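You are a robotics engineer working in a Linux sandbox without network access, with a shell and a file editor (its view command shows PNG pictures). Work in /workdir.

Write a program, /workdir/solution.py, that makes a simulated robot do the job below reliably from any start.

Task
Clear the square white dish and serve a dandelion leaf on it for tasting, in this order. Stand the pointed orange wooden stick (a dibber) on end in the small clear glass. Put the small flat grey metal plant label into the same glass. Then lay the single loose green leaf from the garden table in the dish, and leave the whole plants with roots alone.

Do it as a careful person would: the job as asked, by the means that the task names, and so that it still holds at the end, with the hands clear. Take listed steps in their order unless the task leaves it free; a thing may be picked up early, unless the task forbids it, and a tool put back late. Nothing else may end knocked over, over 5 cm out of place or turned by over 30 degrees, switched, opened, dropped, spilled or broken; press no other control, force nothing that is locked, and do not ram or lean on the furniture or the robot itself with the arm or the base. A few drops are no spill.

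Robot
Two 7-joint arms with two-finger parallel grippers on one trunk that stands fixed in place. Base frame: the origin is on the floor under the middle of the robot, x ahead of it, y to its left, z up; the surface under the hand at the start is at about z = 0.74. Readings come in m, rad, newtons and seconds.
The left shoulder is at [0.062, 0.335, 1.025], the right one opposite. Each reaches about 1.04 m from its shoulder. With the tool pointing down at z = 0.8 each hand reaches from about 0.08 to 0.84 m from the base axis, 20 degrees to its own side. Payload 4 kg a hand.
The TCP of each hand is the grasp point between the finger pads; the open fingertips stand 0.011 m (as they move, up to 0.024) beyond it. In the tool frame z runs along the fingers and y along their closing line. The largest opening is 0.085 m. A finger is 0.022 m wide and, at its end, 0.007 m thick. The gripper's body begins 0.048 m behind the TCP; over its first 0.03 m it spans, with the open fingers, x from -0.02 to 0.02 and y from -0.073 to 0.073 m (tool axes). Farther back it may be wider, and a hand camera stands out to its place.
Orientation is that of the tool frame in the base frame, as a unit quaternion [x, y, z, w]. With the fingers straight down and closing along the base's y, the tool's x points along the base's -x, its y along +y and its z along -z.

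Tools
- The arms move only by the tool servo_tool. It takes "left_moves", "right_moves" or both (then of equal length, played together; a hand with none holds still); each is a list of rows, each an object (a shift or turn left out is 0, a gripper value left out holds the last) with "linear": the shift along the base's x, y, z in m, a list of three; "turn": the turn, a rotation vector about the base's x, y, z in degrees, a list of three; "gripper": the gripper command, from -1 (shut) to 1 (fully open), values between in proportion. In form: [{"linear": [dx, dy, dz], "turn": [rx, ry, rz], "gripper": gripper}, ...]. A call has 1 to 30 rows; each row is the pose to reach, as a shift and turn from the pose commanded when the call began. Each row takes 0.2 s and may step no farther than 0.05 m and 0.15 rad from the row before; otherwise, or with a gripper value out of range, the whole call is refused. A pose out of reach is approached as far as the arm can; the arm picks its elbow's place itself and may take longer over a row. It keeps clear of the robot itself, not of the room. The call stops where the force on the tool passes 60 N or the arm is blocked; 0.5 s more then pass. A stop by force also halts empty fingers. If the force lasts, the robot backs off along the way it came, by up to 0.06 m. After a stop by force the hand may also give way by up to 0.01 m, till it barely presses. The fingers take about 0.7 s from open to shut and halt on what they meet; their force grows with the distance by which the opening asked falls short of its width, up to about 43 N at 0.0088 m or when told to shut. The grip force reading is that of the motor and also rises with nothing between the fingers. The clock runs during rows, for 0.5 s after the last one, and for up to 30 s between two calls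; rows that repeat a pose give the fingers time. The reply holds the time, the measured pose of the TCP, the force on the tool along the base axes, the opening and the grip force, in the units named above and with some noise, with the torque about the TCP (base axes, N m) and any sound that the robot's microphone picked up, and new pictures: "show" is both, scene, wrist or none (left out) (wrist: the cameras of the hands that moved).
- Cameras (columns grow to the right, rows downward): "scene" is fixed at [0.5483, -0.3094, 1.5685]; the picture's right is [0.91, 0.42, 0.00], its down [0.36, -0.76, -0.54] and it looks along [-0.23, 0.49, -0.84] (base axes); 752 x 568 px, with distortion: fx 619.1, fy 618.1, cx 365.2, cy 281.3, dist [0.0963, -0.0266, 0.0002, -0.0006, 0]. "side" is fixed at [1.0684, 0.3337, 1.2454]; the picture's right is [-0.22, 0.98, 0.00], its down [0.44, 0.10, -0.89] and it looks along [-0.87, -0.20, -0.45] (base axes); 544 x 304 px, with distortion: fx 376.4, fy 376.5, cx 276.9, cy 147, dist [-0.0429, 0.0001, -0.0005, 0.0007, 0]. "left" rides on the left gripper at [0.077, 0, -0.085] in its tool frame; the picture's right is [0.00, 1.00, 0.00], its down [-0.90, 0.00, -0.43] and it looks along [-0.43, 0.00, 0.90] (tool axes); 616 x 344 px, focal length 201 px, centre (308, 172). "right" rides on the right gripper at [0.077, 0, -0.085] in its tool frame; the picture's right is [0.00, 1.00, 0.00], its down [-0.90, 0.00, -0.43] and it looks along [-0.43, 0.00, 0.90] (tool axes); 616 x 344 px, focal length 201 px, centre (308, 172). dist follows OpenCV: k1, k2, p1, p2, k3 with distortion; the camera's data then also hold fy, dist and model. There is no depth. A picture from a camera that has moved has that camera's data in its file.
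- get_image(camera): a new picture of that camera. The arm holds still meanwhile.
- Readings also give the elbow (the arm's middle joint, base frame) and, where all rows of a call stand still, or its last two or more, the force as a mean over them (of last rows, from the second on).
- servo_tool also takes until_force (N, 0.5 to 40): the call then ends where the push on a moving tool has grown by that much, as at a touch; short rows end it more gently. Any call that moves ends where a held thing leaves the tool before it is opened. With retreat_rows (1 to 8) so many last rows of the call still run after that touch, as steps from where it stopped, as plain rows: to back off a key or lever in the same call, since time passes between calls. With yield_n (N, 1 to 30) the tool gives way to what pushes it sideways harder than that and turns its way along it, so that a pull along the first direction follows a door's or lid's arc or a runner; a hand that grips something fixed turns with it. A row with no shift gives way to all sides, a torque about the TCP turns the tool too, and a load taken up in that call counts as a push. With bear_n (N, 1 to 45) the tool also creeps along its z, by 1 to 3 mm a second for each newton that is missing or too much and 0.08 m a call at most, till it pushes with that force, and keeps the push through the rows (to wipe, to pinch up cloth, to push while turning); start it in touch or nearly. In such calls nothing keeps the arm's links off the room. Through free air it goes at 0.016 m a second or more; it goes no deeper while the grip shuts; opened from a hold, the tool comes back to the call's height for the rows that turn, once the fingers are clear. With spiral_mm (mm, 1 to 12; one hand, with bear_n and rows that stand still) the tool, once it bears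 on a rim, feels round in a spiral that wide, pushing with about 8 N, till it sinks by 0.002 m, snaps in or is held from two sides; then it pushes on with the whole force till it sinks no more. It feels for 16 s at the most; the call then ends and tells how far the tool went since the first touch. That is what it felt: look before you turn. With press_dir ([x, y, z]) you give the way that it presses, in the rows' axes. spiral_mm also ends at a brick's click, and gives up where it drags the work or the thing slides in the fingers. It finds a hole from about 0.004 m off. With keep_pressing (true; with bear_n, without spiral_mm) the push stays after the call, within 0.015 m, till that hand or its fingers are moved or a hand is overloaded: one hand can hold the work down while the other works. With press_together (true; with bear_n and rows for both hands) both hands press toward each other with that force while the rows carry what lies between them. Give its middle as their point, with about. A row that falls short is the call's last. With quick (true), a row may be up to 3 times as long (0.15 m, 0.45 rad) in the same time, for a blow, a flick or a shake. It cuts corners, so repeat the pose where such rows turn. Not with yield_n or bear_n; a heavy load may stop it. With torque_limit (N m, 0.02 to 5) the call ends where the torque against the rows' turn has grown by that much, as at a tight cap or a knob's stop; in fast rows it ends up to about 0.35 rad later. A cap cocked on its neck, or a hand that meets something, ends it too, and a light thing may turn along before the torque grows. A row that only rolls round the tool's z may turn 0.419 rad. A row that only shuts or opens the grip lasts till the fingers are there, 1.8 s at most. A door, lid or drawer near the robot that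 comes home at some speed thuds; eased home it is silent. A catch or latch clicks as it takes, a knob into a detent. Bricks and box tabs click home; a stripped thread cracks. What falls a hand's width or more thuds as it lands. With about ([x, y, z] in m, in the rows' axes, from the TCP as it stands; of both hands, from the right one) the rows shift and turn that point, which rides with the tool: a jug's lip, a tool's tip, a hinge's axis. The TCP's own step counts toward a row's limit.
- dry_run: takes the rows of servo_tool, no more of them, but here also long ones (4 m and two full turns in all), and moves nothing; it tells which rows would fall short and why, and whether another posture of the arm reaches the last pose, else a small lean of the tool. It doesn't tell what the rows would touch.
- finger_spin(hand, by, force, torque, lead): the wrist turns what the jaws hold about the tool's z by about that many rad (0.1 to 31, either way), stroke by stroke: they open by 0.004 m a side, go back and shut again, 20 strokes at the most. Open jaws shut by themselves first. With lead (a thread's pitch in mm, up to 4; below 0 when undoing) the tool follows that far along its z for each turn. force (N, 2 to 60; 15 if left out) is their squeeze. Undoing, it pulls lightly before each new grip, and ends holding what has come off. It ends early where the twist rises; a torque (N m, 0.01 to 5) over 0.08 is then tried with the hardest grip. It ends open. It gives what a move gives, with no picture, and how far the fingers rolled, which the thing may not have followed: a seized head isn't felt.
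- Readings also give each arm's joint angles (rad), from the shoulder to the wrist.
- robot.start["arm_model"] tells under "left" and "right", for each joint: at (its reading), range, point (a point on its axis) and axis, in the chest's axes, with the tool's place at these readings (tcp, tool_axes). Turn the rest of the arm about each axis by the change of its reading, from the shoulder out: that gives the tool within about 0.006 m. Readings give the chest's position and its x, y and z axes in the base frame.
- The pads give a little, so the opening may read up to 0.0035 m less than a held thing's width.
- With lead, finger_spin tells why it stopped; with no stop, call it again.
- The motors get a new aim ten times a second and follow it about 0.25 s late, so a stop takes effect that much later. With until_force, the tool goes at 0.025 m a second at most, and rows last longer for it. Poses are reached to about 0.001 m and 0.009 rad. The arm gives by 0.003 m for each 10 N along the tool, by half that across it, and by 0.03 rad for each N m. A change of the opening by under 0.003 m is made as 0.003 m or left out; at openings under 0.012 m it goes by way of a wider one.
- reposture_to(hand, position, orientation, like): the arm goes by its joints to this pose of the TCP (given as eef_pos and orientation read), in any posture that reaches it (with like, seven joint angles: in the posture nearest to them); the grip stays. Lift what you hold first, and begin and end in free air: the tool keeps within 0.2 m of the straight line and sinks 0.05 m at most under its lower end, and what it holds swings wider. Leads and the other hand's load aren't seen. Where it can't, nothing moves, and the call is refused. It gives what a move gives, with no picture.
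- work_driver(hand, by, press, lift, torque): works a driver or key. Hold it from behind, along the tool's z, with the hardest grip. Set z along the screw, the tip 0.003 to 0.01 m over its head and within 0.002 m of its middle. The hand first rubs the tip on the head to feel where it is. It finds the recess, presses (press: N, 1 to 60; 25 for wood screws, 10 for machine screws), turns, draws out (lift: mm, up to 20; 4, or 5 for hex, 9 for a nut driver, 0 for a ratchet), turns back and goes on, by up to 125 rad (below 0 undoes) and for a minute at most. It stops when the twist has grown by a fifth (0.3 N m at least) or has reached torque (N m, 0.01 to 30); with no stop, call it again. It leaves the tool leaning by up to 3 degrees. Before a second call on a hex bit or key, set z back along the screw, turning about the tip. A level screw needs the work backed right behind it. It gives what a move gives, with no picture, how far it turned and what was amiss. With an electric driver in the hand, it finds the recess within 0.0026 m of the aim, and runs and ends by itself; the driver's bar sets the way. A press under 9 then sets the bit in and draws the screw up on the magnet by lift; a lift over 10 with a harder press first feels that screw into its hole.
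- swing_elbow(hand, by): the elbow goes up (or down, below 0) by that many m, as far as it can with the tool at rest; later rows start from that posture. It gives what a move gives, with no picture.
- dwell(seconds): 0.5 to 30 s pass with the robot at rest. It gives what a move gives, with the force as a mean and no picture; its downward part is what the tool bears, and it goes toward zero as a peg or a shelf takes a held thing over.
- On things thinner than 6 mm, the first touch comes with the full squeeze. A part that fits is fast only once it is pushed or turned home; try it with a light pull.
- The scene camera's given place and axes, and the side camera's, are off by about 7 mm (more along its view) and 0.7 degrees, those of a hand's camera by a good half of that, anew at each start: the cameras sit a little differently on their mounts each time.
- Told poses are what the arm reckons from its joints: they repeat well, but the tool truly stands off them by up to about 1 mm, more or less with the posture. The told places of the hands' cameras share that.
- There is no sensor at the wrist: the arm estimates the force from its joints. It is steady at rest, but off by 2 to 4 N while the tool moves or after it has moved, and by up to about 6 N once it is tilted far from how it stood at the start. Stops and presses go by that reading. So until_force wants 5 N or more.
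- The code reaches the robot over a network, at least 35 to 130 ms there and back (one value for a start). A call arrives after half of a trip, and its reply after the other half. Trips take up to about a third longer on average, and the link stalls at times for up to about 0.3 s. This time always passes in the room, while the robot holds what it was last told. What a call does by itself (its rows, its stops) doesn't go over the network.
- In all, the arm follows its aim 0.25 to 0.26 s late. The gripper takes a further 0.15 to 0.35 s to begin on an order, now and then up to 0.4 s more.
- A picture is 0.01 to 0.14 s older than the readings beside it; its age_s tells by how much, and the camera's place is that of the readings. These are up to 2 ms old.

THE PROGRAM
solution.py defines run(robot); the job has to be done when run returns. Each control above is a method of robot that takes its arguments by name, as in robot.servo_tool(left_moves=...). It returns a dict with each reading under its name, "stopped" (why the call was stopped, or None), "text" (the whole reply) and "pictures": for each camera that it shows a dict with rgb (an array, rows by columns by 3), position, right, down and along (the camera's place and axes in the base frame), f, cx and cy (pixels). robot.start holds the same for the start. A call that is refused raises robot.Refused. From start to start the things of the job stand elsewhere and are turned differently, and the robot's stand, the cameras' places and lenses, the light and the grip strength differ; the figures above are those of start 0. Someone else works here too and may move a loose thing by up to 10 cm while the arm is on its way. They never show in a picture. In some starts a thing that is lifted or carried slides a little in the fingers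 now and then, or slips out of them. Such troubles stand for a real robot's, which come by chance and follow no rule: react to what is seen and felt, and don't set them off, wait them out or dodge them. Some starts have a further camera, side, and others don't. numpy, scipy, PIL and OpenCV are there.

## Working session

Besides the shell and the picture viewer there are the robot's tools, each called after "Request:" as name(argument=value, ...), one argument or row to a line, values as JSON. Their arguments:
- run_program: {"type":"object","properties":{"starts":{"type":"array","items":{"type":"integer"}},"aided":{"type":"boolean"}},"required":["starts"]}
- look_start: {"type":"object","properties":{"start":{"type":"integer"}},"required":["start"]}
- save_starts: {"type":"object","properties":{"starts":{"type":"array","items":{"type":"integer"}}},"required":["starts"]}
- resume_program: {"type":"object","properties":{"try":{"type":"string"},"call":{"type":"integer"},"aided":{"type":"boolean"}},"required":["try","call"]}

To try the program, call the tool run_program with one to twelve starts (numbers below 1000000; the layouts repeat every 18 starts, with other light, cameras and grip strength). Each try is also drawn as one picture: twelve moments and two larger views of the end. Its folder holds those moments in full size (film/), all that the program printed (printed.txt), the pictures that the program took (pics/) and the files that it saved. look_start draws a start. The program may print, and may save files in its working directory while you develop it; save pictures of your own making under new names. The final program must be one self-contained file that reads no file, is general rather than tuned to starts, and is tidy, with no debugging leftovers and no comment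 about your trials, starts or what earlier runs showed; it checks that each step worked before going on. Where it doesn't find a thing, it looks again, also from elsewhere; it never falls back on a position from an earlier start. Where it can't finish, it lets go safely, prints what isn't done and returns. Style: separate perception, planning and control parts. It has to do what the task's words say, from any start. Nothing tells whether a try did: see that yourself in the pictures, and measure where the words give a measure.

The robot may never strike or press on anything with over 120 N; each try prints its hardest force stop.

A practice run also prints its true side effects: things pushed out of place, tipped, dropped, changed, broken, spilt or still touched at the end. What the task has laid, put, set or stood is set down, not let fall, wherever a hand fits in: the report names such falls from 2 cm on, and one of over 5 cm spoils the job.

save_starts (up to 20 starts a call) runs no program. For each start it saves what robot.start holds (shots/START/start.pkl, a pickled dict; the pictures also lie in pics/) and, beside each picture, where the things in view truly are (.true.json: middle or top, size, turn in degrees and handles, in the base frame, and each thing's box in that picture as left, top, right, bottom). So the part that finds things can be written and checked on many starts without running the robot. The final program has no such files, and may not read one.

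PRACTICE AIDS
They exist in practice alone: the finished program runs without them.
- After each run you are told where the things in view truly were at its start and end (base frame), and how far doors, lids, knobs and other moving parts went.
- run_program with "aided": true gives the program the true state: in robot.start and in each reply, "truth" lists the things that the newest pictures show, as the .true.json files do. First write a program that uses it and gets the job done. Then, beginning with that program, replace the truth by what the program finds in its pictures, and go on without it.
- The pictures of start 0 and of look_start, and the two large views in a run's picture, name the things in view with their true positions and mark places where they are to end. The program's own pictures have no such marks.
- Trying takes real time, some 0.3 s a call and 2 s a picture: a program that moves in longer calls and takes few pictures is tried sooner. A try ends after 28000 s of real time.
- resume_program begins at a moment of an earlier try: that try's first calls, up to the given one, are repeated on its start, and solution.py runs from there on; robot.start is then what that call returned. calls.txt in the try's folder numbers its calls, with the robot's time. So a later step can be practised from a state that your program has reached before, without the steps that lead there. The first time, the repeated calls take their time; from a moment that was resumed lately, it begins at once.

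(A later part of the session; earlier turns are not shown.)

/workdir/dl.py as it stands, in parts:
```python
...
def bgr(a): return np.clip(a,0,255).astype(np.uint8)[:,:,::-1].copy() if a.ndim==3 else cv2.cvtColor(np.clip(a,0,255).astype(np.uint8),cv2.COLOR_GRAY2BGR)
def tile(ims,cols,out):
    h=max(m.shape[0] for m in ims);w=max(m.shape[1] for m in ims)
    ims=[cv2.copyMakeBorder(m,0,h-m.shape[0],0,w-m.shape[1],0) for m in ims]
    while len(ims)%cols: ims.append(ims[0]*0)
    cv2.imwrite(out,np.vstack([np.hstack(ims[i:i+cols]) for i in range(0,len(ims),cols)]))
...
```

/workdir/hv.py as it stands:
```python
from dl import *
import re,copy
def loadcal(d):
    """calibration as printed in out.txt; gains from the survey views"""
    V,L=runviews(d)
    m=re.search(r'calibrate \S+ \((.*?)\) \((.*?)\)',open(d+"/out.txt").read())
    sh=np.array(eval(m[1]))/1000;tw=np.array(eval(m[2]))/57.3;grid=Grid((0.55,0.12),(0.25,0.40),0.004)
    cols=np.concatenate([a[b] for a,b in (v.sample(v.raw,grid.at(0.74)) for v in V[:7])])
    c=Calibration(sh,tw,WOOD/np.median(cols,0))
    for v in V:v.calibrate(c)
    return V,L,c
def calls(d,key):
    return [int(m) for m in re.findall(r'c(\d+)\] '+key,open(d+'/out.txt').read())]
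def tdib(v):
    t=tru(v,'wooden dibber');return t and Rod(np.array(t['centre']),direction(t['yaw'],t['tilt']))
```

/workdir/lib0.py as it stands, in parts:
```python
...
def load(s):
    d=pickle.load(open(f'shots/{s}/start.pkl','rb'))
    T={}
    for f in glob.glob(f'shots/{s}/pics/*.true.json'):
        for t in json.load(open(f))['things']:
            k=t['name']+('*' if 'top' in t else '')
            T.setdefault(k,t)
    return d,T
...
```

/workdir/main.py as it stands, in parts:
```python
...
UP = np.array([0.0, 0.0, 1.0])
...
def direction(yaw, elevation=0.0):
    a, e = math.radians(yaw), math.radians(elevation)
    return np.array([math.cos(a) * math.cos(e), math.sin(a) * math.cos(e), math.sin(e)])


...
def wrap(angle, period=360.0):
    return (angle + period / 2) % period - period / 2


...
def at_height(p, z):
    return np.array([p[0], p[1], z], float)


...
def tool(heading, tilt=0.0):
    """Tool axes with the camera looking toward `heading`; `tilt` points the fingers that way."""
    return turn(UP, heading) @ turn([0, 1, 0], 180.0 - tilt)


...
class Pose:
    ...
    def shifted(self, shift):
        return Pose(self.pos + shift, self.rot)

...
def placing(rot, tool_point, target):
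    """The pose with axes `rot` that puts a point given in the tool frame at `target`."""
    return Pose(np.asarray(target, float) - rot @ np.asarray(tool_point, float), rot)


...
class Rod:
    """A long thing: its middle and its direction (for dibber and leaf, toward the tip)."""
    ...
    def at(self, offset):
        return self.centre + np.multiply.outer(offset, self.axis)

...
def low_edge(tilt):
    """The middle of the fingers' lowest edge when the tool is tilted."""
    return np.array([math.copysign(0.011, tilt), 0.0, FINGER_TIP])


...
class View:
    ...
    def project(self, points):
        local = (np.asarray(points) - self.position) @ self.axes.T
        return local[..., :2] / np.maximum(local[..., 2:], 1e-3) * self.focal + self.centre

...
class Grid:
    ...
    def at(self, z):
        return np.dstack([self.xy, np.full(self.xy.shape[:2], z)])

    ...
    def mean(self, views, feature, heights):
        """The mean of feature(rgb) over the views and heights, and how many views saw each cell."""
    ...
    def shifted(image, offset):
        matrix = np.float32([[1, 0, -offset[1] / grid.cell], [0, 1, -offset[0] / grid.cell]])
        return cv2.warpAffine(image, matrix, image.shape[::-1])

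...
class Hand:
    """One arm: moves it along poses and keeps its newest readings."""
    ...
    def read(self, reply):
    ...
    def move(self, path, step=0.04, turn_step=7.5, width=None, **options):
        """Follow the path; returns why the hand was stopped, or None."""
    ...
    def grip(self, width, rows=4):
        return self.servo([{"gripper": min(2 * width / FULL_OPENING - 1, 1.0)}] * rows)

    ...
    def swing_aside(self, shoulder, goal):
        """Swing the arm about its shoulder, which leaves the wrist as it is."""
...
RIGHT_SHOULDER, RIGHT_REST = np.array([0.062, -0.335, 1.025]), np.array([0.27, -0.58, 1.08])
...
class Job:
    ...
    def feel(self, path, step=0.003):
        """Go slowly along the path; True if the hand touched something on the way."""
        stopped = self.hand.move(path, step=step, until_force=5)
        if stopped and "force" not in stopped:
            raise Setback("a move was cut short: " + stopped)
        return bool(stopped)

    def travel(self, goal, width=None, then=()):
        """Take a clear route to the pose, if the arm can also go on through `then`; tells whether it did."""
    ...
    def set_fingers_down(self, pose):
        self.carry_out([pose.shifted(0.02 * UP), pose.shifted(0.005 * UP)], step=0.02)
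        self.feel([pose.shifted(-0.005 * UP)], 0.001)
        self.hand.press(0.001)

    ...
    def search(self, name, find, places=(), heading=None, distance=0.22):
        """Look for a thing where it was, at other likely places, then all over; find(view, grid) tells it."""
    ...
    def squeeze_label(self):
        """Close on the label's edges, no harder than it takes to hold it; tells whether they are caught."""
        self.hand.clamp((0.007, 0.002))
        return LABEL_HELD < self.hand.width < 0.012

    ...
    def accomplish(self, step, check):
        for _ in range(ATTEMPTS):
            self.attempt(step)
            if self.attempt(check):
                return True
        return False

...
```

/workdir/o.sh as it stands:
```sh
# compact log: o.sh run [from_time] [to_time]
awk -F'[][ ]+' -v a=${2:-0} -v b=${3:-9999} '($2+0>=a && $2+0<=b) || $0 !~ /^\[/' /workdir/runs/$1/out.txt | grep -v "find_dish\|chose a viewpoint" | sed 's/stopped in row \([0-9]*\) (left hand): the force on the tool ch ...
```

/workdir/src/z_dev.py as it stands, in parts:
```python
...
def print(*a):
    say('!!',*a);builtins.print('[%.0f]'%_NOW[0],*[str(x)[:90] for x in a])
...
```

```bash
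cd /workdir; sh o.sh 028_start117 0 135 | grep -v "dry left"; grep -n "row 1 steps" -B6 -A3 runs/028_start117/out.txt | cut -c1-170; python - <<'EOF'
from hv import *
d='runs/028_start117'
V,L,c=loadcal(d)
for i in range(56,66):
    n,k,r=L[i]
    if n=='servo_tool':print(i,len(k['left_moves']),k['left_moves'][-1].get('linear'),r['time'],r['left_eef_pos'],r['left_width'],r['left_grip_force'],r['left_contact_force'],r.get('left_mean force'),r['left_torque'],[l for l in r['text'].split('\n') if 'sound' in l or 'micro' in l])
cs=calls(d,'find_lying_label')[:3];ims=[]
for cl in cs:
    v=[v for v in V if v.call==cl][0];u,w=v.project([0.515,0.121,0.746])
    ims.append(cv2.resize(cv2.getRectSubPix(bgr(v.rgb),(160,160),(float(u),float(w))),None,fx=2.5,fy=2.5))
tile(ims,3,'m.png')
EOF
```

```text
[ 39.9 c21] calibrate (-3.8,-4.5,5.6) (-0.34,0.36,0.09)
[ 39.9 c21] find_obstacles ['(504,36)', '(711,456)', '(666,51)', '(756,-3)']
[ 39.9 c21] find_lying_dibber (479.1,111.3,759.9) yaw 161.8 el 6.0 c0.42 
[ 39.9 c21] find_leaf (472.4,-173.9,742.0) yaw -52.4 el 0.0 
[ 39.9 c21] glass_candidates [('(311.0,120.0)', 0.79), ('(546.5,-6.0)', 0.26), ('(555.5,469.5)', 0.25)] 
[ 56.0 c24] glass_candidates [('(311.0,120.0)', 0.83)] 
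[ 59.2 c27] find_lying_dibber (479.7,111.2,759.7) yaw 161.4 el 6.0 c0.47 
[ 59.2 c27] dibber_grasps 69
[ 59.2 c28] dibber_grasps 69
[ 63.3 c30] chose the dibber (441.0,124.2,777.6) h161 z(0.42,-0.14,-0.90) room 31.5
[ 64.2 c31] find_lying_dibber (480.3,111.0,759.7) yaw 161.3 el 6.0 c0.5 
[ 64.2 c31] dibber_grasps 69
[ 69.1 c33]    servo (441.9,123.8,777.3) w 0.0255 gf 0.1 F [1.1, 1.1, 0.8] 
[ 71.0 c34]    servo (441.9,123.7,777.4) w 0.0136 gf 33.2 F [1.0, 0.8, 0.5] 
[ 72.6 c35] dibber_stands 23
[ 76.6 c37] chose the glass (302.3,122.3,855.4) h165 z(-0.73,0.20,-0.65) room 33.5
[ 77.4 c38] glass_candidates [('(312.0,120.0)', 0.61)] 
[ 80.5 c39]    servo (308.6,120.6,876.1) w 0.0136 gf 32.9 F [-2.6, 0.5, 1.7] 
[ 85.2 c40]    servo (302.0,122.3,856.1) w 0.0136 gf 32.9 F [-1.8, -0.7, 1.7] TOUCH
[ 87.0 c41]    servo (302.1,122.3,856.1) w 0.0304 gf 0.0 F [-1.4, -0.7, 0.9] 
[ 92.4 c45] glass_candidates [('(311.0,120.0)', 0.75)] 
[101.3 c51] find_standing_dibber (291.8,123.9,810.7) yaw 170.7 el 75.5 c0.67 
[106.4 c54] find_lying_label (513.3,119.6,746.7) yaw 157.9 el 0.0 c0.99 
[110.4 c56] chose the label (496.7,126.3,772.0) h158 z(0.32,-0.13,-0.94) room 12.2
[111.3 c57] find_lying_label (513.3,119.5,746.7) yaw 157.0 el 0.0 c0.93 
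[115.6 c59]    servo (497.7,126.5,771.8) w 0.0151 gf 0.0 F [1.6, 0.2, 0.9] TOUCH
[118.5 c61]    servo (498.0,126.5,773.0) w 0.0061 gf 0.1 F [1.1, 1.8, 4.7] 
[118.5 c61] !! the fingers do not catch the label's edges
[120.7 c62]    servo (497.7,126.7,773.2) w 0.0139 gf 0.0 F [0.0, 0.9, 0.6] 
[125.9 c66] glass_candidates [('(311.0,120.0)', 0.77)] 
[134.6 c72] find_standing_dibber (291.7,124.0,810.7) yaw 170.5 el 75.4 c0.67 
[134.6 c72] label_in_glass 0.03 
251-[330.0 c286]    dry left hand would fall short: row 3, 4, 5 (row 3: joint 1 at its end (1 is at the shoulder); short by 
252-[330.0 c287]    dry left hand would fall short: row 2, 3, 4, 5 (row 2: joint 1 at its end (1 is at the shoulder); short 
253-[330.0 c288]    dry left hand would fall short: row 3, 4, 5 (row 3: joint 1 at its end (1 is at the shoulder); short by 
254-[330.0 c289]    dry left hand would fall short: row 2, 3, 4, 5 (row 2: joint 1 at its end (1 is at the shoulder); short 
255-[330.0 c290]    dry left hand would fall short: row 2, 3, 4, 5 (row 2: joint 1 at its end (1 is at the shoulder); short 
256-[330.0 c291]    dry left hand would fall short: row 2, 3, 4, 5 (row 2: joint 1 at its end (1 is at the shoulder); short 
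257:[337.9 c293] !! row 1 steps farther than a row can; nothing moved
258-[339.4 c294]    servo (293.4,35.7,1006.6) w 0.0853 gf 0.2 F [-0.3, 1.4, 0.9] 
259-[343.7 c297] chose a viewpoint (274.7,129.7,911.9) h165 z(0.17,-0.04,-0.98) room 48.8
260-[344.5 c298] glass_candidates 0.1s [('(311.0,120.0)', 0.76)] 
56 7 [0.011311914272113532, -0.020882097875435462, -0.049985155524555736] 110.4 [0.4963, 0.126, 0.8124] 0.0151 0.0 [0.7, -0.4, 0.4] None [0.13, 0.22, -0.06] []
57 1 None 111.3 [0.4964, 0.1261, 0.8127] 0.0151 0.1 [0.7, -0.4, 0.4] [0.68, -0.4, 0.46] [0.12, 0.21, -0.05] []
58 4 [0.0004630718695207148, 0.00034120192953443484, -0.035685155524555756] 113.4 [0.497, 0.1263, 0.7767] 0.0151 0.0 [-1.3, 0.0, 0.2] None [0.01, -0.21, -0.02] []
59 11 [-0.00013692813047927466, 0.00014120192953442912, -0.009685155524555733] 115.6 [0.4977, 0.1265, 0.7718] 0.0151 0.0 [1.6, 0.2, 0.9] None [-0.09, 0.17, -0.13] []
60 2 [0.0, 0.0, -0.001] 116.6 [0.4979, 0.1265, 0.7718] 0.0151 0.1 [0.7, 0.2, 1.1] None [-0.09, 0.03, -0.24] []
61 4 None 118.5 [0.498, 0.1265, 0.773] 0.0061 0.1 [1.1, 1.8, 4.7] [0.81, 1.12, 3.89] [-0.24, 0.16, -0.22] []
62 4 None 120.7 [0.4977, 0.1267, 0.7732] 0.0139 0.0 [0.0, 0.9, 0.6] [0.42, 0.85, 0.62] [-0.06, 0.07, -0.12] []
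63 4 [0.0, 0.0, 0.040000000000000036] 122.1 [0.4973, 0.1261, 0.8107] 0.0139 0.1 [0.2, -0.5, -1.3] None [0.02, 0.0, -0.09] []
65 11 [-0.2225589732563093, 0.00361556260240975, 0.10119299979837992] 125.1 [0.2745, 0.1301, 0.9121] 0.0853 0.2 [1.0, -0.5, 1.0] [0.36, -0.22, 0.56] [0.04, 0.0, -0.18] []
```

View /workdir/m.png

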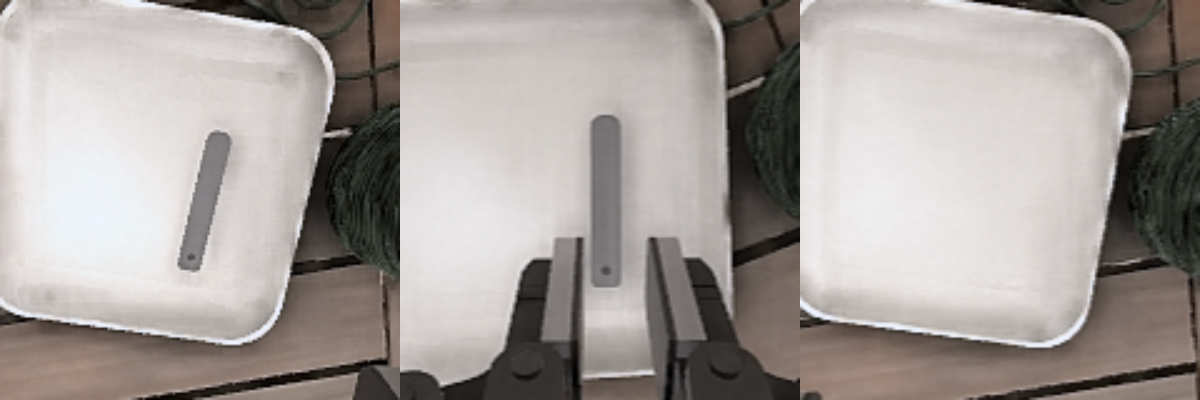

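```bash
cd /workdir; cat > xp1.py <<'EOF'

def run(robot):
    job=Job(robot);hand=job.hand;out=[]
    def truth():
        r=robot.servo_tool(left_moves=[{}],show='wrist');hand.read(r)
        t=[t for t in r['truth'] if t['name']=='zinc plant label' and 'top' not in t]
        return t[0] if t else None
    for opening,err in TRIALS:
        t=truth()
        if not t or t['centre'][2]<0.745: print('gone',t and t['centre']);break
        yaw=158+wrap(t['yaw']-158,180)
        rod=Rod(at_height(t['centre'],0.7467)+err*0.001*direction(yaw+90),direction(yaw))
        pose=placing(tool(yaw,-15),low_edge(-15),at_height(rod.at(0.02),0.7457))
        hand.move([pose.shifted(0.04*UP)],width=opening*0.001)
        job.set_fingers_down(pose);z0=hand.pose.pos[2];lat=(hand.pose.pos-pose.pos)@direction(yaw+90)
        ok=job.squeeze_label();z1=hand.pose.pos[2];w=hand.width;f=hand.squeeze
        hand.move([hand.pose.shifted(0.004*UP),hand.pose.shifted(0.014*UP)],step=0.008)
        t2=truth()
        print(opening,err,'lat %.1f z %.1f rise %.1f w %.1f f %.0f'%(lat*1e3,z0*1e3,(z1-z0)*1e3,w*1e3,f),t2 and (t2['centre'],t2['tilt']))
        back=pose.shifted((0.001*UP)+ (np.array([0.5145,0.121,0])-at_height(t['centre'],0))-err*0.001*direction(yaw+90))
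        if ok: hand.move([back.shifted(0.004*UP),back],step=0.008)
        hand.grip(0.02);hand.move([hand.pose.shifted(0.04*UP)],step=0.02)
EOF
(cat main.py xp1.py; echo "TRIALS=[(22,0),(22,2),(22,-2),(22,3.5),(22,-3.5),(15,0),(15,1),(15,-1),(15,2),(15,-2),(15,2.5),(15,-2.5),(15,3),(15,-3),(15,4),(15,-4)]") > solution.py; python -c "import solution"; sed -n '286,294p' runs/028_start117/calls.txt; python - <<'EOF'
import pickle
L=pickle.load(open('runs/028_start117/log.pkl','rb'))
for i in range(290,296):
    n,k,r=L[i]; print(i,n,len(k.get('left_moves',[])),r.get('left_eef_pos'),r.get('left_joint angles'),r.get('stopped'),r['text'][:200] if n=='dry_run' else [l[:200] for l in r['text'].split('\n') if 'short' in l])
EOF
```

```text
286 333.6 s dry_run
287 333.7 s dry_run
288 333.9 s dry_run
289 334.0 s dry_run
290 334.1 s dry_run
291 334.3 s dry_run
292 334.4 s dry_run
293 337.9 s servo_tool
294 339.4 s servo_tool
290 dry_run 5 None None None left hand would fall short: row 2, 3, 4, 5 (row 2: joint 1 at its end (1 is at the shoulder); short by 0.06 m and 0.227 rad; no clear posture reaches the last pose from here; it does with the tool tur
291 dry_run 5 None None None left hand would fall short: row 2, 3, 4, 5 (row 2: joint 1 at its end (1 is at the shoulder); short by 0.075 m and 0.279 rad; another posture of the arm reaches the last pose)
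292 dry_run 5 None None None every row is in reach
293 servo_tool 22 [0.2934, 0.0356, 1.0065] [3.06, -0.485, 1.677, 1.84, 0.621, 1.297, -1.752] None ['left hand out of reach, approached as far as the arm can: row 8 (row 8: joint 1 at its end (1 is at the shoulder); short by 0.019 m and 0.07 rad)']
294 servo_tool 4 [0.2934, 0.0357, 1.0066] [3.06, -0.483, 1.677, 1.84, 0.62, 1.297, -1.752] None []
295 servo_tool 4 [0.2927, 0.036, 1.0467] [3.014, -0.443, 1.62, 1.747, 0.565, 1.398, -1.691] None []
```

Request:
resume_program(
  try="028_start117",
  call=57,
  aided=true,
)

```text
start 117: the program ran to its end; ended at 361 s after 173 calls; force stops 0; side effects: none; picture: runs/029_start117/film.png
truly, at the start (base frame, m): wooden dibber middle [0.48, 0.113, 0.76], turned 161.0 degrees; small glass top [0.312, 0.121, 0.749], turned -59.0 degrees; zinc plant label middle [0.514, 0.121, 0.747], turned -22.0 degrees; dandelion leaf middle [0.47, -0.171, 0.741], its own corners [[0.418, -0.118, 0.741], [0.481, -0.215, 0.743], [0.514, -0.204, 0.743], [0.423, -0.114, 0.741]], 100% lying open; dish top [0.527, 0.141, 0.746], turned 71.0 degrees; twine spool middle [0.506, 0.036, 0.778], turned 90.0 degrees; twine end middle [0.552, 0.032, 0.752]; short twine middle [0.591, -0.023, 0.741]; square dish middle [0.527, 0.141, 0.749], turned 71.0 degrees; small glass middle [0.312, 0.121, 0.769], turned -59.0 degrees; twine coil middle [0.592, 0.064, 0.742]; cigarette stub middle [0.661, 0.046, 0.76], turned 98.0 degrees; cigarette stub middle [0.668, 0.036, 0.753], turned 170.0 degrees; cigarette stub middle [0.675, 0.048, 0.76], turned 78.0 degrees; wooden salad bowl middle [0.715, 0.46, 0.795], turned 90.0 degrees; cigarette stub middle [0.674, 0.047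, 0.753], turned -174.0 degrees
truly, at the end (base frame, m): wooden dibber middle [0.293, 0.125, 0.812], turned 171.0 degrees; small glass top [0.312, 0.121, 0.749], turned -59.0 degrees; zinc plant label middle [0.515, 0.125, 0.746], turned -11.0 degrees; dandelion leaf middle [0.47, -0.171, 0.741], its own corners [[0.418, -0.118, 0.741], [0.481, -0.215, 0.743], [0.514, -0.204, 0.743], [0.423, -0.114, 0.741]], 100% lying open; dish top [0.529, 0.146, 0.745], turned 72.0 degrees; square dish middle [0.529, 0.146, 0.747], turned 72.0 degrees; twine spool middle [0.507, 0.033, 0.778], turned 90.0 degrees; twine end middle [0.553, 0.031, 0.752]; twine coil middle [0.593, 0.064, 0.742]; cigarette stub middle [0.661, 0.046, 0.76], turned 98.0 degrees; cigarette stub middle [0.667, 0.058, 0.753], turned 174.0 degrees; short twine middle [0.591, -0.023, 0.741]; cigarette stub middle [0.672, 0.069, 0.753], turned -178.0 degrees; small glass middle [0.312, 0.121, 0.769], turned -59.0 degrees; ashtray middle [0.67, 0.052, 0.753], turned 90.0 degrees; cigarette stub middle [0.675, 0.048, 0.76], turned 78.0 degrees
22 0 lat -0.0 z 771.6 rise 0.2 w 9.6 f 19 ([0.514, 0.121, 0.759], 2)
22 2 lat 0.1 z 771.6 rise 1.5 w 0.9 f 0 ([0.515, 0.117, 0.747], 1)
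22 -2 lat 0.4 z 771.6 rise 0.2 w 9.6 f 23 ([0.515, 0.118, 0.747], 1)
22 3.5 lat -0.5 z 777.9 rise 0.0 w 1.7 f 0 ([0.515, 0.115, 0.747], 1)
22 -3.5 lat 0.4 z 771.3 rise 0.3 w 9.6 f 22 ([0.515, 0.118, 0.76], 1)
15 0 lat 0.2 z 771.8 rise 0.0 w 9.6 f 20 ([0.513, 0.122, 0.76], 1)
15 1 lat -0.0 z 771.9 rise -0.3 w 9.6 f 18 ([0.515, 0.122, 0.759], 1)
15 -1 lat -0.1 z 771.7 rise -0.1 w 9.6 f 20 ([0.515, 0.124, 0.759], 1)
15 2 lat 1.0 z 771.9 rise 0.1 w 9.6 f 20 ([0.515, 0.121, 0.759], 1)
15 -2 lat 0.4 z 771.6 rise 0.0 w 9.6 f 20 ([0.515, 0.125, 0.76], 1)
15 2.5 lat 0.1 z 771.8 rise 0.0 w 9.6 f 19 ([0.515, 0.119, 0.759], 1)
15 -2.5 lat 0.2 z 771.8 rise 1.4 w 6.4 f 0 ([0.514, 0.127, 0.747], 1)
15 3 lat 0.3 z 771.4 rise 0.0 w 9.6 f 18 ([0.515, 0.125, 0.759], 1)
15 -3 lat -0.2 z 771.0 rise 1.2 w 6.7 f 0 ([0.515, 0.125, 0.746], 0)
15 4 lat 0.4 z 771.3 rise 0.0 w 9.6 f 18 ([0.514, 0.122, 0.758], 0)
15 -4 lat 0.2 z 771.2 rise 1.1 w 4.1 f 1 ([0.515, 0.125, 0.746], 0)
```

```bash
cd /workdir; cat > xp1.py <<'EOF'

def run(robot):
    import random
    job=Job(robot);hand=job.hand;out=open('out.txt','w')
    Hand(robot, "right").swing_aside(RIGHT_SHOULDER, RIGHT_REST)
    job.accomplish(job.survey, lambda: job.world.glass)
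    job.accomplish(job.stand_dibber, job.dibber_is_in)
    lab=job.search("label", job.find_label, [job.world.dish.centre], 170)
    def truth():
        r=robot.servo_tool(left_moves=[{}],show='wrist');hand.read(r)
        t=[t for t in r['truth'] if t['name']=='zinc plant label' and 'top' not in t]
        return t[0] if t else None
    def pinch(c,yaw,tilt):
        return placing(tool(yaw,tilt),low_edge(tilt),at_height(Rod(c,direction(yaw)).at(0.02),0.7457))
    t=truth();c0=np.array(t['centre'])
    job.travel(pinch(c0,158,-15).shifted(0.04*UP),0.015)
    trials=list(TRIALS);random.Random(int(1e4*robot.start['left_eef_pos'][0])).shuffle(trials)
    for name,opening,tilt,press,widths in trials:
        t=truth()
        if not t or t['centre'][2]<0.745: print('gone',t and t['centre'],file=out);break
        yaw=158+wrap(t['yaw']-158,180)
        pose=pinch(np.array(t['centre']),yaw,tilt)
        hand.move([pose.shifted(0.005*UP)],width=opening*0.001,step=0.01)
        job.feel([pose.shifted(-0.005 * UP)], 0.001);zt=hand.pose.pos[2]
        if press:hand.press(press*0.001)
        z0=hand.pose.pos[2];fz=hand.reply['left_contact_force'][2];o=[]
        for w in widths:
            hand.grip(w*0.001,2);o.append('%.1f/%.0f'%(hand.width*1e3,hand.squeeze))
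            if hand.width<0.0085:break
        z1=hand.pose.pos[2];ok=hand.width>0.0085
        back=pinch(c0,158,tilt).shifted(0.0015*UP)
        st=hand.move([hand.pose.shifted(0.004*UP),hand.pose.shifted(0.012*UP)],step=0.008)
        res='RIDE' if not ok else 'SLIP' if st or hand.width<0.0085 else 'ok'
        print(name,res,'zt %.1f z0 %.1f fz %.1f rise %.1f'%((zt-pose.pos[2])*1e3,(z0-pose.pos[2])*1e3,fz,(z1-z0)*1e3),*o,file=out,flush=True)
        if res=='ok': hand.move([back.shifted(0.006*UP),back],step=0.008)
        hand.grip(0.016,1);hand.move([hand.pose.shifted(0.025*UP)],step=0.02)
EOF
(cat main.py xp1.py; cat <<'EOF'
TRIALS=[(f'{n}p{p}',15,-15,p,w) for n,w in (('direct',(7,)),('soft',(8.8,4.5)),('hard',(1,))) for p in (-0.6,0,1,2.5)]*3
EOF
) > solution.py; python -c "import solution"; cat > xs.py <<'EOF'
import glob,sys,collections,numpy as np
R=collections.defaultdict(list)
for d in sorted(sum((glob.glob('runs/%s_*'%a) for a in sys.argv[1:]),[])):
    L=open(d+'/out.txt').read().split('\n')[:-1]
    print(d[5:],len(L),[l for l in L if 'gone' in l], L[-2] if 'gone' in L[-1] else '')
    for l in L:
        a=l.split()
        if a[0]!='gone':R[a[0]].append((a[1],float(a[5]),a,d[-3:]))
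for k in sorted(R):
    r=R[k];print(k,len(r),'ride',sum(x[0]=='RIDE' for x in r),'slip',sum(x[0]=='SLIP' for x in r),'z0 ok %.2f'%np.mean([x[1] for x in r if x[0]=='ok'] or [9]),'bad',[(x[3],x[0][0],x[1],x[2][-1]) for x in r if x[0]!='ok'][:6])
EOF
```

```text
(no output)
```

Request:
run_program(
  starts=[117,111,109,113],
  aided=true,
)

```text
start 117: the program ran to its end; ended at 146 s after 84 calls; force stops 0; side effects: none; picture: runs/030_start117/film.png
truly, at the start (base frame, m): wooden dibber middle [0.48, 0.113, 0.76], turned 161.0 degrees; small glass top [0.312, 0.121, 0.749], turned -59.0 degrees; zinc plant label middle [0.514, 0.121, 0.747], turned -22.0 degrees; dandelion leaf middle [0.47, -0.171, 0.741], its own corners [[0.418, -0.118, 0.741], [0.481, -0.215, 0.743], [0.514, -0.204, 0.743], [0.423, -0.114, 0.741]], 100% lying open; dish top [0.527, 0.141, 0.746], turned 71.0 degrees; twine spool middle [0.506, 0.036, 0.778], turned 90.0 degrees; twine end middle [0.552, 0.032, 0.752]; short twine middle [0.591, -0.023, 0.741]; square dish middle [0.527, 0.141, 0.749], turned 71.0 degrees; small glass middle [0.312, 0.121, 0.769], turned -59.0 degrees; twine coil middle [0.592, 0.064, 0.742]; cigarette stub middle [0.661, 0.046, 0.76], turned 98.0 degrees; cigarette stub middle [0.668, 0.036, 0.753], turned 170.0 degrees; cigarette stub middle [0.675, 0.048, 0.76], turned 78.0 degrees; wooden salad bowl middle [0.715, 0.46, 0.795], turned 90.0 degrees; cigarette stub middle [0.674, 0.047, 0.753], turned -174.0 degrees
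truly, at the end (base frame, m): wooden dibber middle [0.292, 0.125, 0.812], turned 170.0 degrees; small glass top [0.312, 0.121, 0.749], turned -59.0 degrees; zinc plant label middle [0.514, 0.116, 0.741], turned -21.0 degrees; dandelion leaf middle [0.47, -0.171, 0.741], its own corners [[0.418, -0.118, 0.741], [0.481, -0.215, 0.743], [0.514, -0.204, 0.743], [0.423, -0.114, 0.741]], 100% lying open; dish top [0.528, 0.142, 0.746], turned 71.0 degrees; square dish middle [0.528, 0.142, 0.749], turned 71.0 degrees; twine spool middle [0.506, 0.036, 0.778], turned 90.0 degrees; twine end middle [0.552, 0.032, 0.752]; twine coil middle [0.592, 0.066, 0.742]; cigarette stub middle [0.661, 0.046, 0.76], turned 98.0 degrees; short twine middle [0.591, -0.023, 0.741]; cigarette stub middle [0.667, 0.058, 0.753], turned 174.0 degrees; cigarette stub middle [0.672, 0.069, 0.753], turned -178.0 degrees; small glass middle [0.312, 0.121, 0.769], turned -59.0 degrees; ashtray middle [0.67, 0.052, 0.753], turned 90.0 degrees; cigarette stub middle [0.675, 0.048, 0.76], turned 78.0 degrees

start 111: the program ran to its end; ended at 356 s after 237 calls; force stops 0; side effects: none; picture: runs/030_start111/film.png
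truly, at the start (base frame, m): wooden dibber middle [0.53, 0.112, 0.76], turned 161.0 degrees; small glass top [0.54, 0.392, 0.749], turned -116.0 degrees; zinc plant label middle [0.565, 0.121, 0.747], turned -22.0 degrees; dandelion leaf middle [0.52, -0.171, 0.741], its own corners [[0.468, -0.118, 0.741], [0.531, -0.215, 0.743], [0.564, -0.204, 0.743], [0.473, -0.114, 0.741]], 100% lying open; dish top [0.578, 0.141, 0.746], turned 71.0 degrees; twine spool middle [0.556, 0.036, 0.778], turned 90.0 degrees; small glass middle [0.54, 0.392, 0.769], turned -116.0 degrees; twine end middle [0.602, 0.032, 0.752]; short twine middle [0.641, -0.023, 0.741]; twine coil middle [0.642, 0.064, 0.742]; square dish middle [0.577, 0.141, 0.749], turned 71.0 degrees; cigarette stub middle [0.711, 0.046, 0.76], turned 98.0 degrees; cigarette stub middle [0.718, 0.036, 0.753], turned 170.0 degrees; cigarette stub middle [0.725, 0.048, 0.76], turned 78.0 degrees; wooden salad bowl middle [0.765, 0.46, 0.795], turned 90.0 degrees; cigarette stub middle [0.717, 0.058, 0.753], turned 174.0 degrees
truly, at the end (base frame, m): wooden dibber middle [0.537, 0.412, 0.812], turned 107.0 degrees; small glass top [0.54, 0.392, 0.749], turned -116.0 degrees; zinc plant label middle [0.565, 0.117, 0.741], turned -18.0 degrees; dandelion leaf middle [0.52, -0.171, 0.741], its own corners [[0.468, -0.118, 0.741], [0.531, -0.215, 0.743], [0.564, -0.204, 0.743], [0.473, -0.114, 0.741]], 100% lying open; dish top [0.578, 0.135, 0.746], turned 74.0 degrees; square dish middle [0.578, 0.135, 0.749], turned 74.0 degrees; twine spool middle [0.556, 0.036, 0.778], turned 90.0 degrees; twine end middle [0.602, 0.032, 0.752]; twine coil middle [0.642, 0.064, 0.742]; cigarette stub middle [0.711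, 0.046, 0.76], turned 98.0 degrees; short twine middle [0.641, -0.023, 0.741]; cigarette stub middle [0.717, 0.058, 0.753], turned 174.0 degrees; cigarette stub middle [0.722, 0.069, 0.753], turned -178.0 degrees; ashtray middle [0.72, 0.052, 0.753], turned 90.0 degrees; cigarette stub middle [0.725, 0.048, 0.76], turned 78.0 degrees; cigarette stub middle [0.718, 0.036, 0.753], turned 170.0 degrees

start 109: the program ran to its end; ended at 144 s after 86 calls; force stops 0; side effects: none; picture: runs/030_start109/film.png
truly, at the start (base frame, m): wooden dibber middle [0.53, 0.163, 0.76], turned 161.0 degrees; small glass top [0.39, 0.251, 0.749], turned -46.0 degrees; zinc plant label middle [0.564, 0.171, 0.747], turned -22.0 degrees; dandelion leaf middle [0.52, -0.121, 0.741], its own corners [[0.468, -0.068, 0.741], [0.531, -0.165, 0.743], [0.564, -0.154, 0.743], [0.473, -0.064, 0.741]], 100% lying open; dish top [0.577, 0.191, 0.746], turned 71.0 degrees; small glass middle [0.39, 0.251, 0.769], turned -46.0 degrees; twine spool middle [0.556, 0.086, 0.778], turned 90.0 degrees; wooden salad bowl middle [0.765, 0.51, 0.795], turned 90.0 degrees; square dish middle [0.577, 0.191, 0.749], turned 71.0 degrees; twine end middle [0.602, 0.082, 0.752]; short twine middle [0.641, 0.027, 0.741]; twine coil middle [0.642, 0.114, 0.742]; dandelion flower middle [0.838, 0.298, 0.748], turned 124.0 degrees; cigarette stub middle [0.722, 0.12, 0.753], turned -178.0 degrees; dandelion flower middle [0.866, 0.338, 0.748], turned 113.0 degrees; cigarette stub middle [0.717, 0.109, 0.753], turned 174.0 degrees
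truly, at the end (base frame, m): wooden dibber middle [0.372, 0.256, 0.813], turned 163.0 degrees; small glass top [0.39, 0.251, 0.749], turned -46.0 degrees; zinc plant label middle [0.565, 0.171, 0.741], turned -12.0 degrees; dandelion leaf middle [0.52, -0.121, 0.741], its own corners [[0.468, -0.068, 0.741], [0.531, -0.165, 0.743], [0.564, -0.154, 0.743], [0.473, -0.064, 0.741]], 100% lying open; dish top [0.58, 0.197, 0.746], turned 72.0 degrees; square dish middle [0.58, 0.197, 0.748], turned 72.0 degrees; twine spool middle [0.556, 0.086, 0.778], turned 90.0 degrees; twine end middle [0.602, 0.082, 0.752]; twine coil middle [0.642, 0.114, 0.742]; small glass middle [0.39, 0.251, 0.769], turned -46.0 degrees; cigarette stub middle [0.711, 0.097, 0.76], turned 98.0 degrees; short twine middle [0.641, 0.027, 0.741]; cigarette stub middle [0.717, 0.109, 0.753], turned 174.0 degrees; cigarette stub middle [0.722, 0.12, 0.753], turned -178.0 degrees; ashtray middle [0.72, 0.103, 0.753], turned 90.0 degrees; cigarette stub middle [0.725, 0.099, 0.76], turned 78.0 degrees

start 113: the program ran to its end; ended at 368 s after 261 calls; force stops 0; side effects: none; picture: runs/030_start113/film.png
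truly, at the start (base frame, m): wooden dibber middle [0.48, 0.163, 0.76], turned 161.0 degrees; small glass top [0.514, 0.43, 0.749], turned 143.0 degrees; zinc plant label middle [0.514, 0.171, 0.747], turned -22.0 degrees; dandelion leaf middle [0.47, -0.121, 0.741], its own corners [[0.418, -0.068, 0.741], [0.481, -0.165, 0.743], [0.514, -0.154, 0.743], [0.423, -0.064, 0.741]], 100% lying open; dish top [0.527, 0.191, 0.746], turned 71.0 degrees; small glass middle [0.514, 0.43, 0.769], turned 143.0 degrees; twine spool middle [0.506, 0.086, 0.778], turned 90.0 degrees; wooden salad bowl middle [0.715, 0.51, 0.795], turned 90.0 degrees; twine end middle [0.552, 0.082, 0.752]; short twine middle [0.591, 0.027, 0.741]; square dish middle [0.527, 0.191, 0.749], turned 71.0 degrees; twine coil middle [0.592, 0.114, 0.742]; cigarette stub middle [0.661, 0.096, 0.76], turned 98.0 degrees; cigarette stub middle [0.668, 0.086, 0.753], turned 170.0 degrees; cigarette stub middle [0.675, 0.098, 0.76], turned 78.0 degrees; cigarette stub middle [0.667, 0.108, 0.753], turned 174.0 degrees
truly, at the end (base frame, m): wooden dibber middle [0.509, 0.45, 0.811], turned 107.0 degrees; small glass top [0.514, 0.43, 0.749], turned 143.0 degrees; zinc plant label middle [0.512, 0.168, 0.741], turned -55.0 degrees; dandelion leaf middle [0.47, -0.121, 0.741], its own corners [[0.418, -0.068, 0.741], [0.481, -0.165, 0.743], [0.514, -0.154, 0.743], [0.423, -0.064, 0.741]], 100% lying open; dish top [0.528, 0.193, 0.746], turned 72.0 degrees; square dish middle [0.528, 0.193, 0.749], turned 72.0 degrees; twine spool middle [0.506, 0.086, 0.778], turned 90.0 degrees; twine end middle [0.553, 0.081, 0.752]; twine coil middle [0.592, 0.114, 0.742]; cigarette stub middle [0.661, 0.096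, 0.76], turned 98.0 degrees; cigarette stub middle [0.667, 0.108, 0.753], turned 174.0 degrees; cigarette stub middle [0.672, 0.119, 0.753], turned -178.0 degrees; short twine middle [0.591, 0.027, 0.741]; ashtray middle [0.67, 0.102, 0.753], turned 90.0 degrees; cigarette stub middle [0.675, 0.098, 0.76], turned 78.0 degrees; cigarette stub middle [0.668, 0.086, 0.753], turned 170.0 degrees
```

```bash
cd /workdir; python xs.py 030
```

```text
030_start109 4 ['gone [0.565, 0.171, 0.741]'] hardp1 RIDE zt -0.1 z0 -0.2 fz 3.9 rise 0.8 0.0/17
030_start111 21 ['gone [0.565, 0.117, 0.741]'] softp2.5 RIDE zt -0.2 z0 -0.3 fz 4.2 rise 1.2 9.7/6 4.0/0
030_start113 24 ['gone [0.512, 0.168, 0.741]'] softp0 RIDE zt 0.1 z0 0.1 fz 3.3 rise 1.1 9.7/0 3.2/0
030_start117 4 ['gone [0.514, 0.116, 0.741]'] softp-0.6 RIDE zt -0.0 z0 0.1 fz 0.1 rise 0.7 9.9/5 2.0/0
directp-0.6 3 ride 0 slip 0 z0 ok 0.23 bad []
directp0 4 ride 0 slip 0 z0 ok 0.05 bad []
directp1 5 ride 1 slip 0 z0 ok 0.05 bad [('111', 'R', 0.1, '6.1/0')]
directp2.5 4 ride 1 slip 0 z0 ok -0.13 bad [('113', 'R', -0.1, '5.6/0')]
hardp-0.6 2 ride 2 slip 0 z0 ok 9.00 bad [('113', 'R', 0.1, '0.0/26'), ('113', 'R', 0.3, '0.0/24')]
hardp0 5 ride 1 slip 0 z0 ok 0.10 bad [('113', 'R', 0.1, '0.0/24')]
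hardp1 5 ride 2 slip 0 z0 ok 0.07 bad [('109', 'R', -0.2, '0.0/17'), ('111', 'R', -0.1, '0.0/35')]
hardp2.5 4 ride 0 slip 0 z0 ok -0.10 bad []
softp-0.6 4 ride 1 slip 0 z0 ok 0.03 bad [('117', 'R', 0.1, '2.0/0')]
softp0 4 ride 1 slip 0 z0 ok 0.10 bad [('113', 'R', 0.1, '3.2/0')]
softp1 5 ride 1 slip 0 z0 ok -0.03 bad [('117', 'R', -0.0, '0.9/0')]
softp2.5 4 ride 1 slip 0 z0 ok 0.00 bad [('111', 'R', -0.3, '4.0/0')]
```

```bash
cd /workdir; for s in 117 109 111 113; do echo == $s; cat runs/030_start$s/out.txt | cut -c1-70; done; python - <<'EOF'
import json,glob
for f in sorted(glob.glob('/workdir/shots/0/*.true.json')+glob.glob('/workdir/shots/0/pics/*.true.json'))[:4]:
    d=json.load(open(f))
    for t in (d if isinstance(d,list) else d.get('things',d)):
        if 'label' in str(t) or 'dish' in str(t): print(t)
    break
EOF
head -c 600 exp5.py; ls exp*.py; for f in exp*.py; do echo $f: $(grep -c "" $f) $(grep -m1 '"""\|^#' $f | cut -c1-100); done
```

```text
== 117
directp0 ok zt -0.0 z0 -0.0 fz 0.7 rise 0.2 9.6/18
softp1 RIDE zt 0.1 z0 -0.0 fz 3.2 rise 1.5 9.6/2 0.9/0
softp-0.6 RIDE zt -0.0 z0 0.1 fz 0.1 rise 0.7 9.9/5 2.0/0
gone [0.514, 0.116, 0.741]
== 109
directp0 ok zt 0.1 z0 0.1 fz 0.9 rise 0.2 9.7/5
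softp1 ok zt -0.0 z0 -0.1 fz 2.1 rise 0.0 9.7/17 9.7/20
hardp1 RIDE zt -0.1 z0 -0.2 fz 3.9 rise 0.8 0.0/17
gone [0.565, 0.171, 0.741]
== 111
softp-0.6 ok zt -0.0 z0 0.1 fz 1.0 rise 0.2 9.7/5 9.7/22
hardp0 ok zt -0.0 z0 -0.0 fz 0.9 rise 0.1 8.8/44
softp1 ok zt 0.1 z0 0.1 fz 2.7 rise 0.2 9.7/4 9.7/22
directp1 RIDE zt 0.3 z0 0.1 fz 1.5 rise 1.3 6.1/0
softp2.5 ok zt 0.1 z0 -0.1 fz 3.0 rise 0.0 9.7/3 9.7/22
directp2.5 ok zt -0.0 z0 -0.3 fz 4.7 rise 0.1 9.7/18
directp2.5 ok zt -0.0 z0 -0.0 fz 5.6 rise 0.1 9.2/24
hardp1 RIDE zt -0.0 z0 -0.1 fz 1.3 rise 0.9 0.0/35
directp1 ok zt 0.2 z0 0.1 fz 0.1 rise 0.0 9.7/29
softp-0.6 ok zt -0.0 z0 0.1 fz -0.7 rise 0.1 9.7/4 9.2/23
hardp2.5 ok zt 0.1 z0 -0.0 fz 3.9 rise 0.0 9.7/22
softp-0.6 ok zt -0.0 z0 -0.1 fz -1.8 rise 0.1 9.7/4 9.2/25
hardp1 ok zt 0.2 z0 -0.0 fz 2.7 rise 0.1 9.7/45
hardp0 ok zt 0.1 z0 0.1 fz 0.6 rise 0.1 9.2/44
softp0 ok zt 0.1 z0 0.1 fz -1.1 rise 0.1 9.7/1 9.7/22
softp0 ok zt -0.0 z0 -0.0 fz 0.7 rise 0.2 9.7/4 9.7/21
directp0 ok zt 0.1 z0 0.1 fz 0.9 rise 0.2 9.7/28
directp0 ok zt -0.0 z0 -0.0 fz 0.4 rise 0.2 9.7/29
hardp2.5 ok zt -0.2 z0 -0.3 fz 6.6 rise 0.2 9.7/45
softp2.5 RIDE zt -0.2 z0 -0.3 fz 4.2 rise 1.2 9.7/6 4.0/0
gone [0.565, 0.117, 0.741]
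== 113
softp0 ok zt 0.2 z0 0.2 fz 2.8 rise 0.2 9.7/3 9.7/19
directp-0.6 ok zt 0.3 z0 0.3 fz 1.3 rise 0.0 9.2/20
softp2.5 ok zt 0.2 z0 0.1 fz 5.2 rise -0.1 10.4/4 9.7/19
directp-0.6 ok zt 0.4 z0 0.2 fz 1.7 rise 0.1 9.7/20
directp1 ok zt 0.2 z0 0.2 fz 4.1 rise 0.0 9.7/24
hardp-0.6 RIDE zt 0.1 z0 0.1 fz 2.3 rise 1.2 0.0/26
hardp2.5 ok zt -0.0 z0 -0.1 fz 7.1 rise 0.1 9.7/34
hardp0 RIDE zt 0.1 z0 0.1 fz 2.1 rise 1.2 0.0/24
hardp0 ok zt 0.2 z0 0.2 fz 1.5 rise 0.0 9.7/34
hardp1 ok zt 0.2 z0 0.1 fz 3.9 rise 0.1 9.2/32
hardp2.5 ok zt 0.1 z0 -0.0 fz 8.8 rise 0.2 9.7/33
directp2.5 ok zt -0.0 z0 -0.1 fz 7.5 rise 0.0 9.7/18
hardp1 ok zt 0.2 z0 0.1 fz 3.6 rise 0.1 9.7/34
softp1 ok zt 0.1 z0 0.1 fz 4.9 rise 0.0 9.7/4 9.7/19
directp1 ok zt 0.2 z0 0.1 fz 5.0 rise 0.0 9.7/21
directp1 ok zt -0.0 z0 -0.2 fz 3.3 rise 0.1 9.2/23
softp1 ok zt -0.2 z0 -0.2 fz 3.6 rise 0.3 9.7/1 9.7/25
directp-0.6 ok zt 0.2 z0 0.2 fz 2.4 rise 0.1 9.2/20
softp2.5 ok zt 0.1 z0 -0.0 fz 7.4 rise 0.2 9.7/2 9.7/20
hardp0 ok zt 0.1 z0 0.1 fz 2.1 rise 0.0 9.2/34
hardp-0.6 RIDE zt 0.3 z0 0.3 fz 2.2 rise 0.8 0.0/24
directp2.5 RIDE zt 0.1 z0 -0.1 fz 8.6 rise 1.1 5.6/0
softp0 RIDE zt 0.1 z0 0.1 fz 3.3 rise 1.1 9.7/0 3.2/0
gone [0.512, 0.168, 0.741]
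{'name': 'zinc plant label', 'centre': [0.515, 0.171, 0.747], 'size': [0.058, 0.01, 0.002], 'yaw': -22.0, 'tilt': 1, 'foot_top_z': [0.745, 0.748], 'box': [168, 92, 177, 123]}
{'name': 'dish', 'top': [0.528, 0.191, 0.746], 'size': [0.107, 0.106], 'yaw': 71.0}
{'name': 'square dish', 'centre': [0.527, 0.191, 0.749], 'size': [0.125, 0.124, 0.015], 'yaw': 71.0, 'tilt': 1, 'foot_top_z': [0.74, 0.757], 'box': [148, 73, 220, 153]}
def run(robot):
    try: go(robot)
    finally: dump()
def D(yaw,el=0):
    a,e=np.radians([yaw,el]);return np.array([np.cos(a)*np.cos(e),np.sin(a)*np.cos(e),np.sin(e)])
def st(r,tag):
    t=truth(r,'zinc plant label') or {}
    print('##',tag,r['left_eef_pos'],'w',r['left_width'],'gf',r['left_grip_force'],'F',r['left_contact_force'],'|',t.get('centre'),t.get('yaw'),t.get('tilt'),t.get('foot_top_z'))
Z=np.array([0,0,1.])
def go(robot):
    L=Arm(robot,'left')
    for TILT,ALONG,PRESS,OPEN,WS in VAR:
        print('## ----',TILT,ALONG,PRESS,OPEN,WS)
        r=L.move([0.49,0.13,0.83],tool(-202,-exp1.py
exp10.py
exp11.py
exp2.py
exp3.py
exp4.py
exp5.py
exp6.py
exp7.py
exp8.py
exp9.py
expc.py
explib.py
exp1.py: 30
exp10.py: 38
exp11.py: 26
exp2.py: 20
exp3.py: 55
exp4.py: 28
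exp5.py: 32
exp6.py: 41
exp7.py: 41
exp8.py: 28
exp9.py: 27
expc.py: 12
explib.py: 40 """yaw: heading of the way the camera looks; tilt>0 points the fingers that way"""
```

```bash
cd /workdir; python - <<'EOF'
import pickle
for d in ('023_start45','023_start50','024_start43','025_start43'):
    L=pickle.load(open('runs/%s/log.pkl'%d,'rb'));print(d);cnt=0
    for i,(n,k,r) in enumerate(L):
        if n=='servo_tool' and 'left_moves' in k and 'linear' not in k['left_moves'][0] and -0.86<k['left_moves'][0].get('gripper',1)<-0.78 and 0.009<r['left_width']<0.011 and r['left_grip_force']<10:
            o=[]
            for n2,k2,r2 in L[i:i+4]:
                if n2=='servo_tool':
                    t=[t for t in r2.get('truth') or [] if t['name']=='zinc plant label' and 'top' not in t] if r2.get('pictures') else []
                    o.append('z%.1f w%.1f f%.0f %s %s'%(r2['left_eef_pos'][2]*1e3,r2['left_width']*1e3,r2['left_grip_force'],(r2['stopped'] or '')[28:50],t and (t[0]['centre'][2],t[0]['tilt']) or ''))
            print('  ',i,' | '.join(o));cnt+=1
            if cnt>3:break
EOF
```

```text
023_start45
   60 z771.5 w9.6 f3   | z771.5 w15.4 f0   | z774.6 w15.4 f0   | z771.4 w15.4 f0 : the force on the too 
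   65 z771.4 w9.6 f4   | z771.5 w15.4 f0   | z774.6 w15.4 f0   | z771.5 w15.4 f0 : the force on the too 
023_start50
   62 z772.3 w9.5 f4   | z772.4 w15.2 f0   | z775.4 w15.2 f0   | z772.4 w15.2 f0 : the force on the too 
024_start43
   5 z771.9 w9.5 f1   | z782.7 w8.7 f0   | z782.7 w8.7 f0  (0.747, 1) | z773.7 w8.7 f0  
   15 z771.6 w9.5 f2   | z782.6 w8.4 f0   | z782.5 w8.4 f0  (0.747, 1) | z773.8 w8.4 f0  
   25 z771.8 w9.5 f2   | z782.3 w8.7 f0   | z782.2 w8.7 f0  (0.747, 1) | z774.1 w8.7 f0  
   35 z771.9 w9.5 f3   | z783.2 w9.5 f4   | z783.0 w9.5 f4  (0.753, 12) | z773.8 w9.5 f4  
025_start43
   62 z772.1 w9.5 f8   | z782.9 w5.3 f0 : the held thing left   | z782.8 w6.5 f0  (0.747, 1) | z782.8 w13.7 f0  
```

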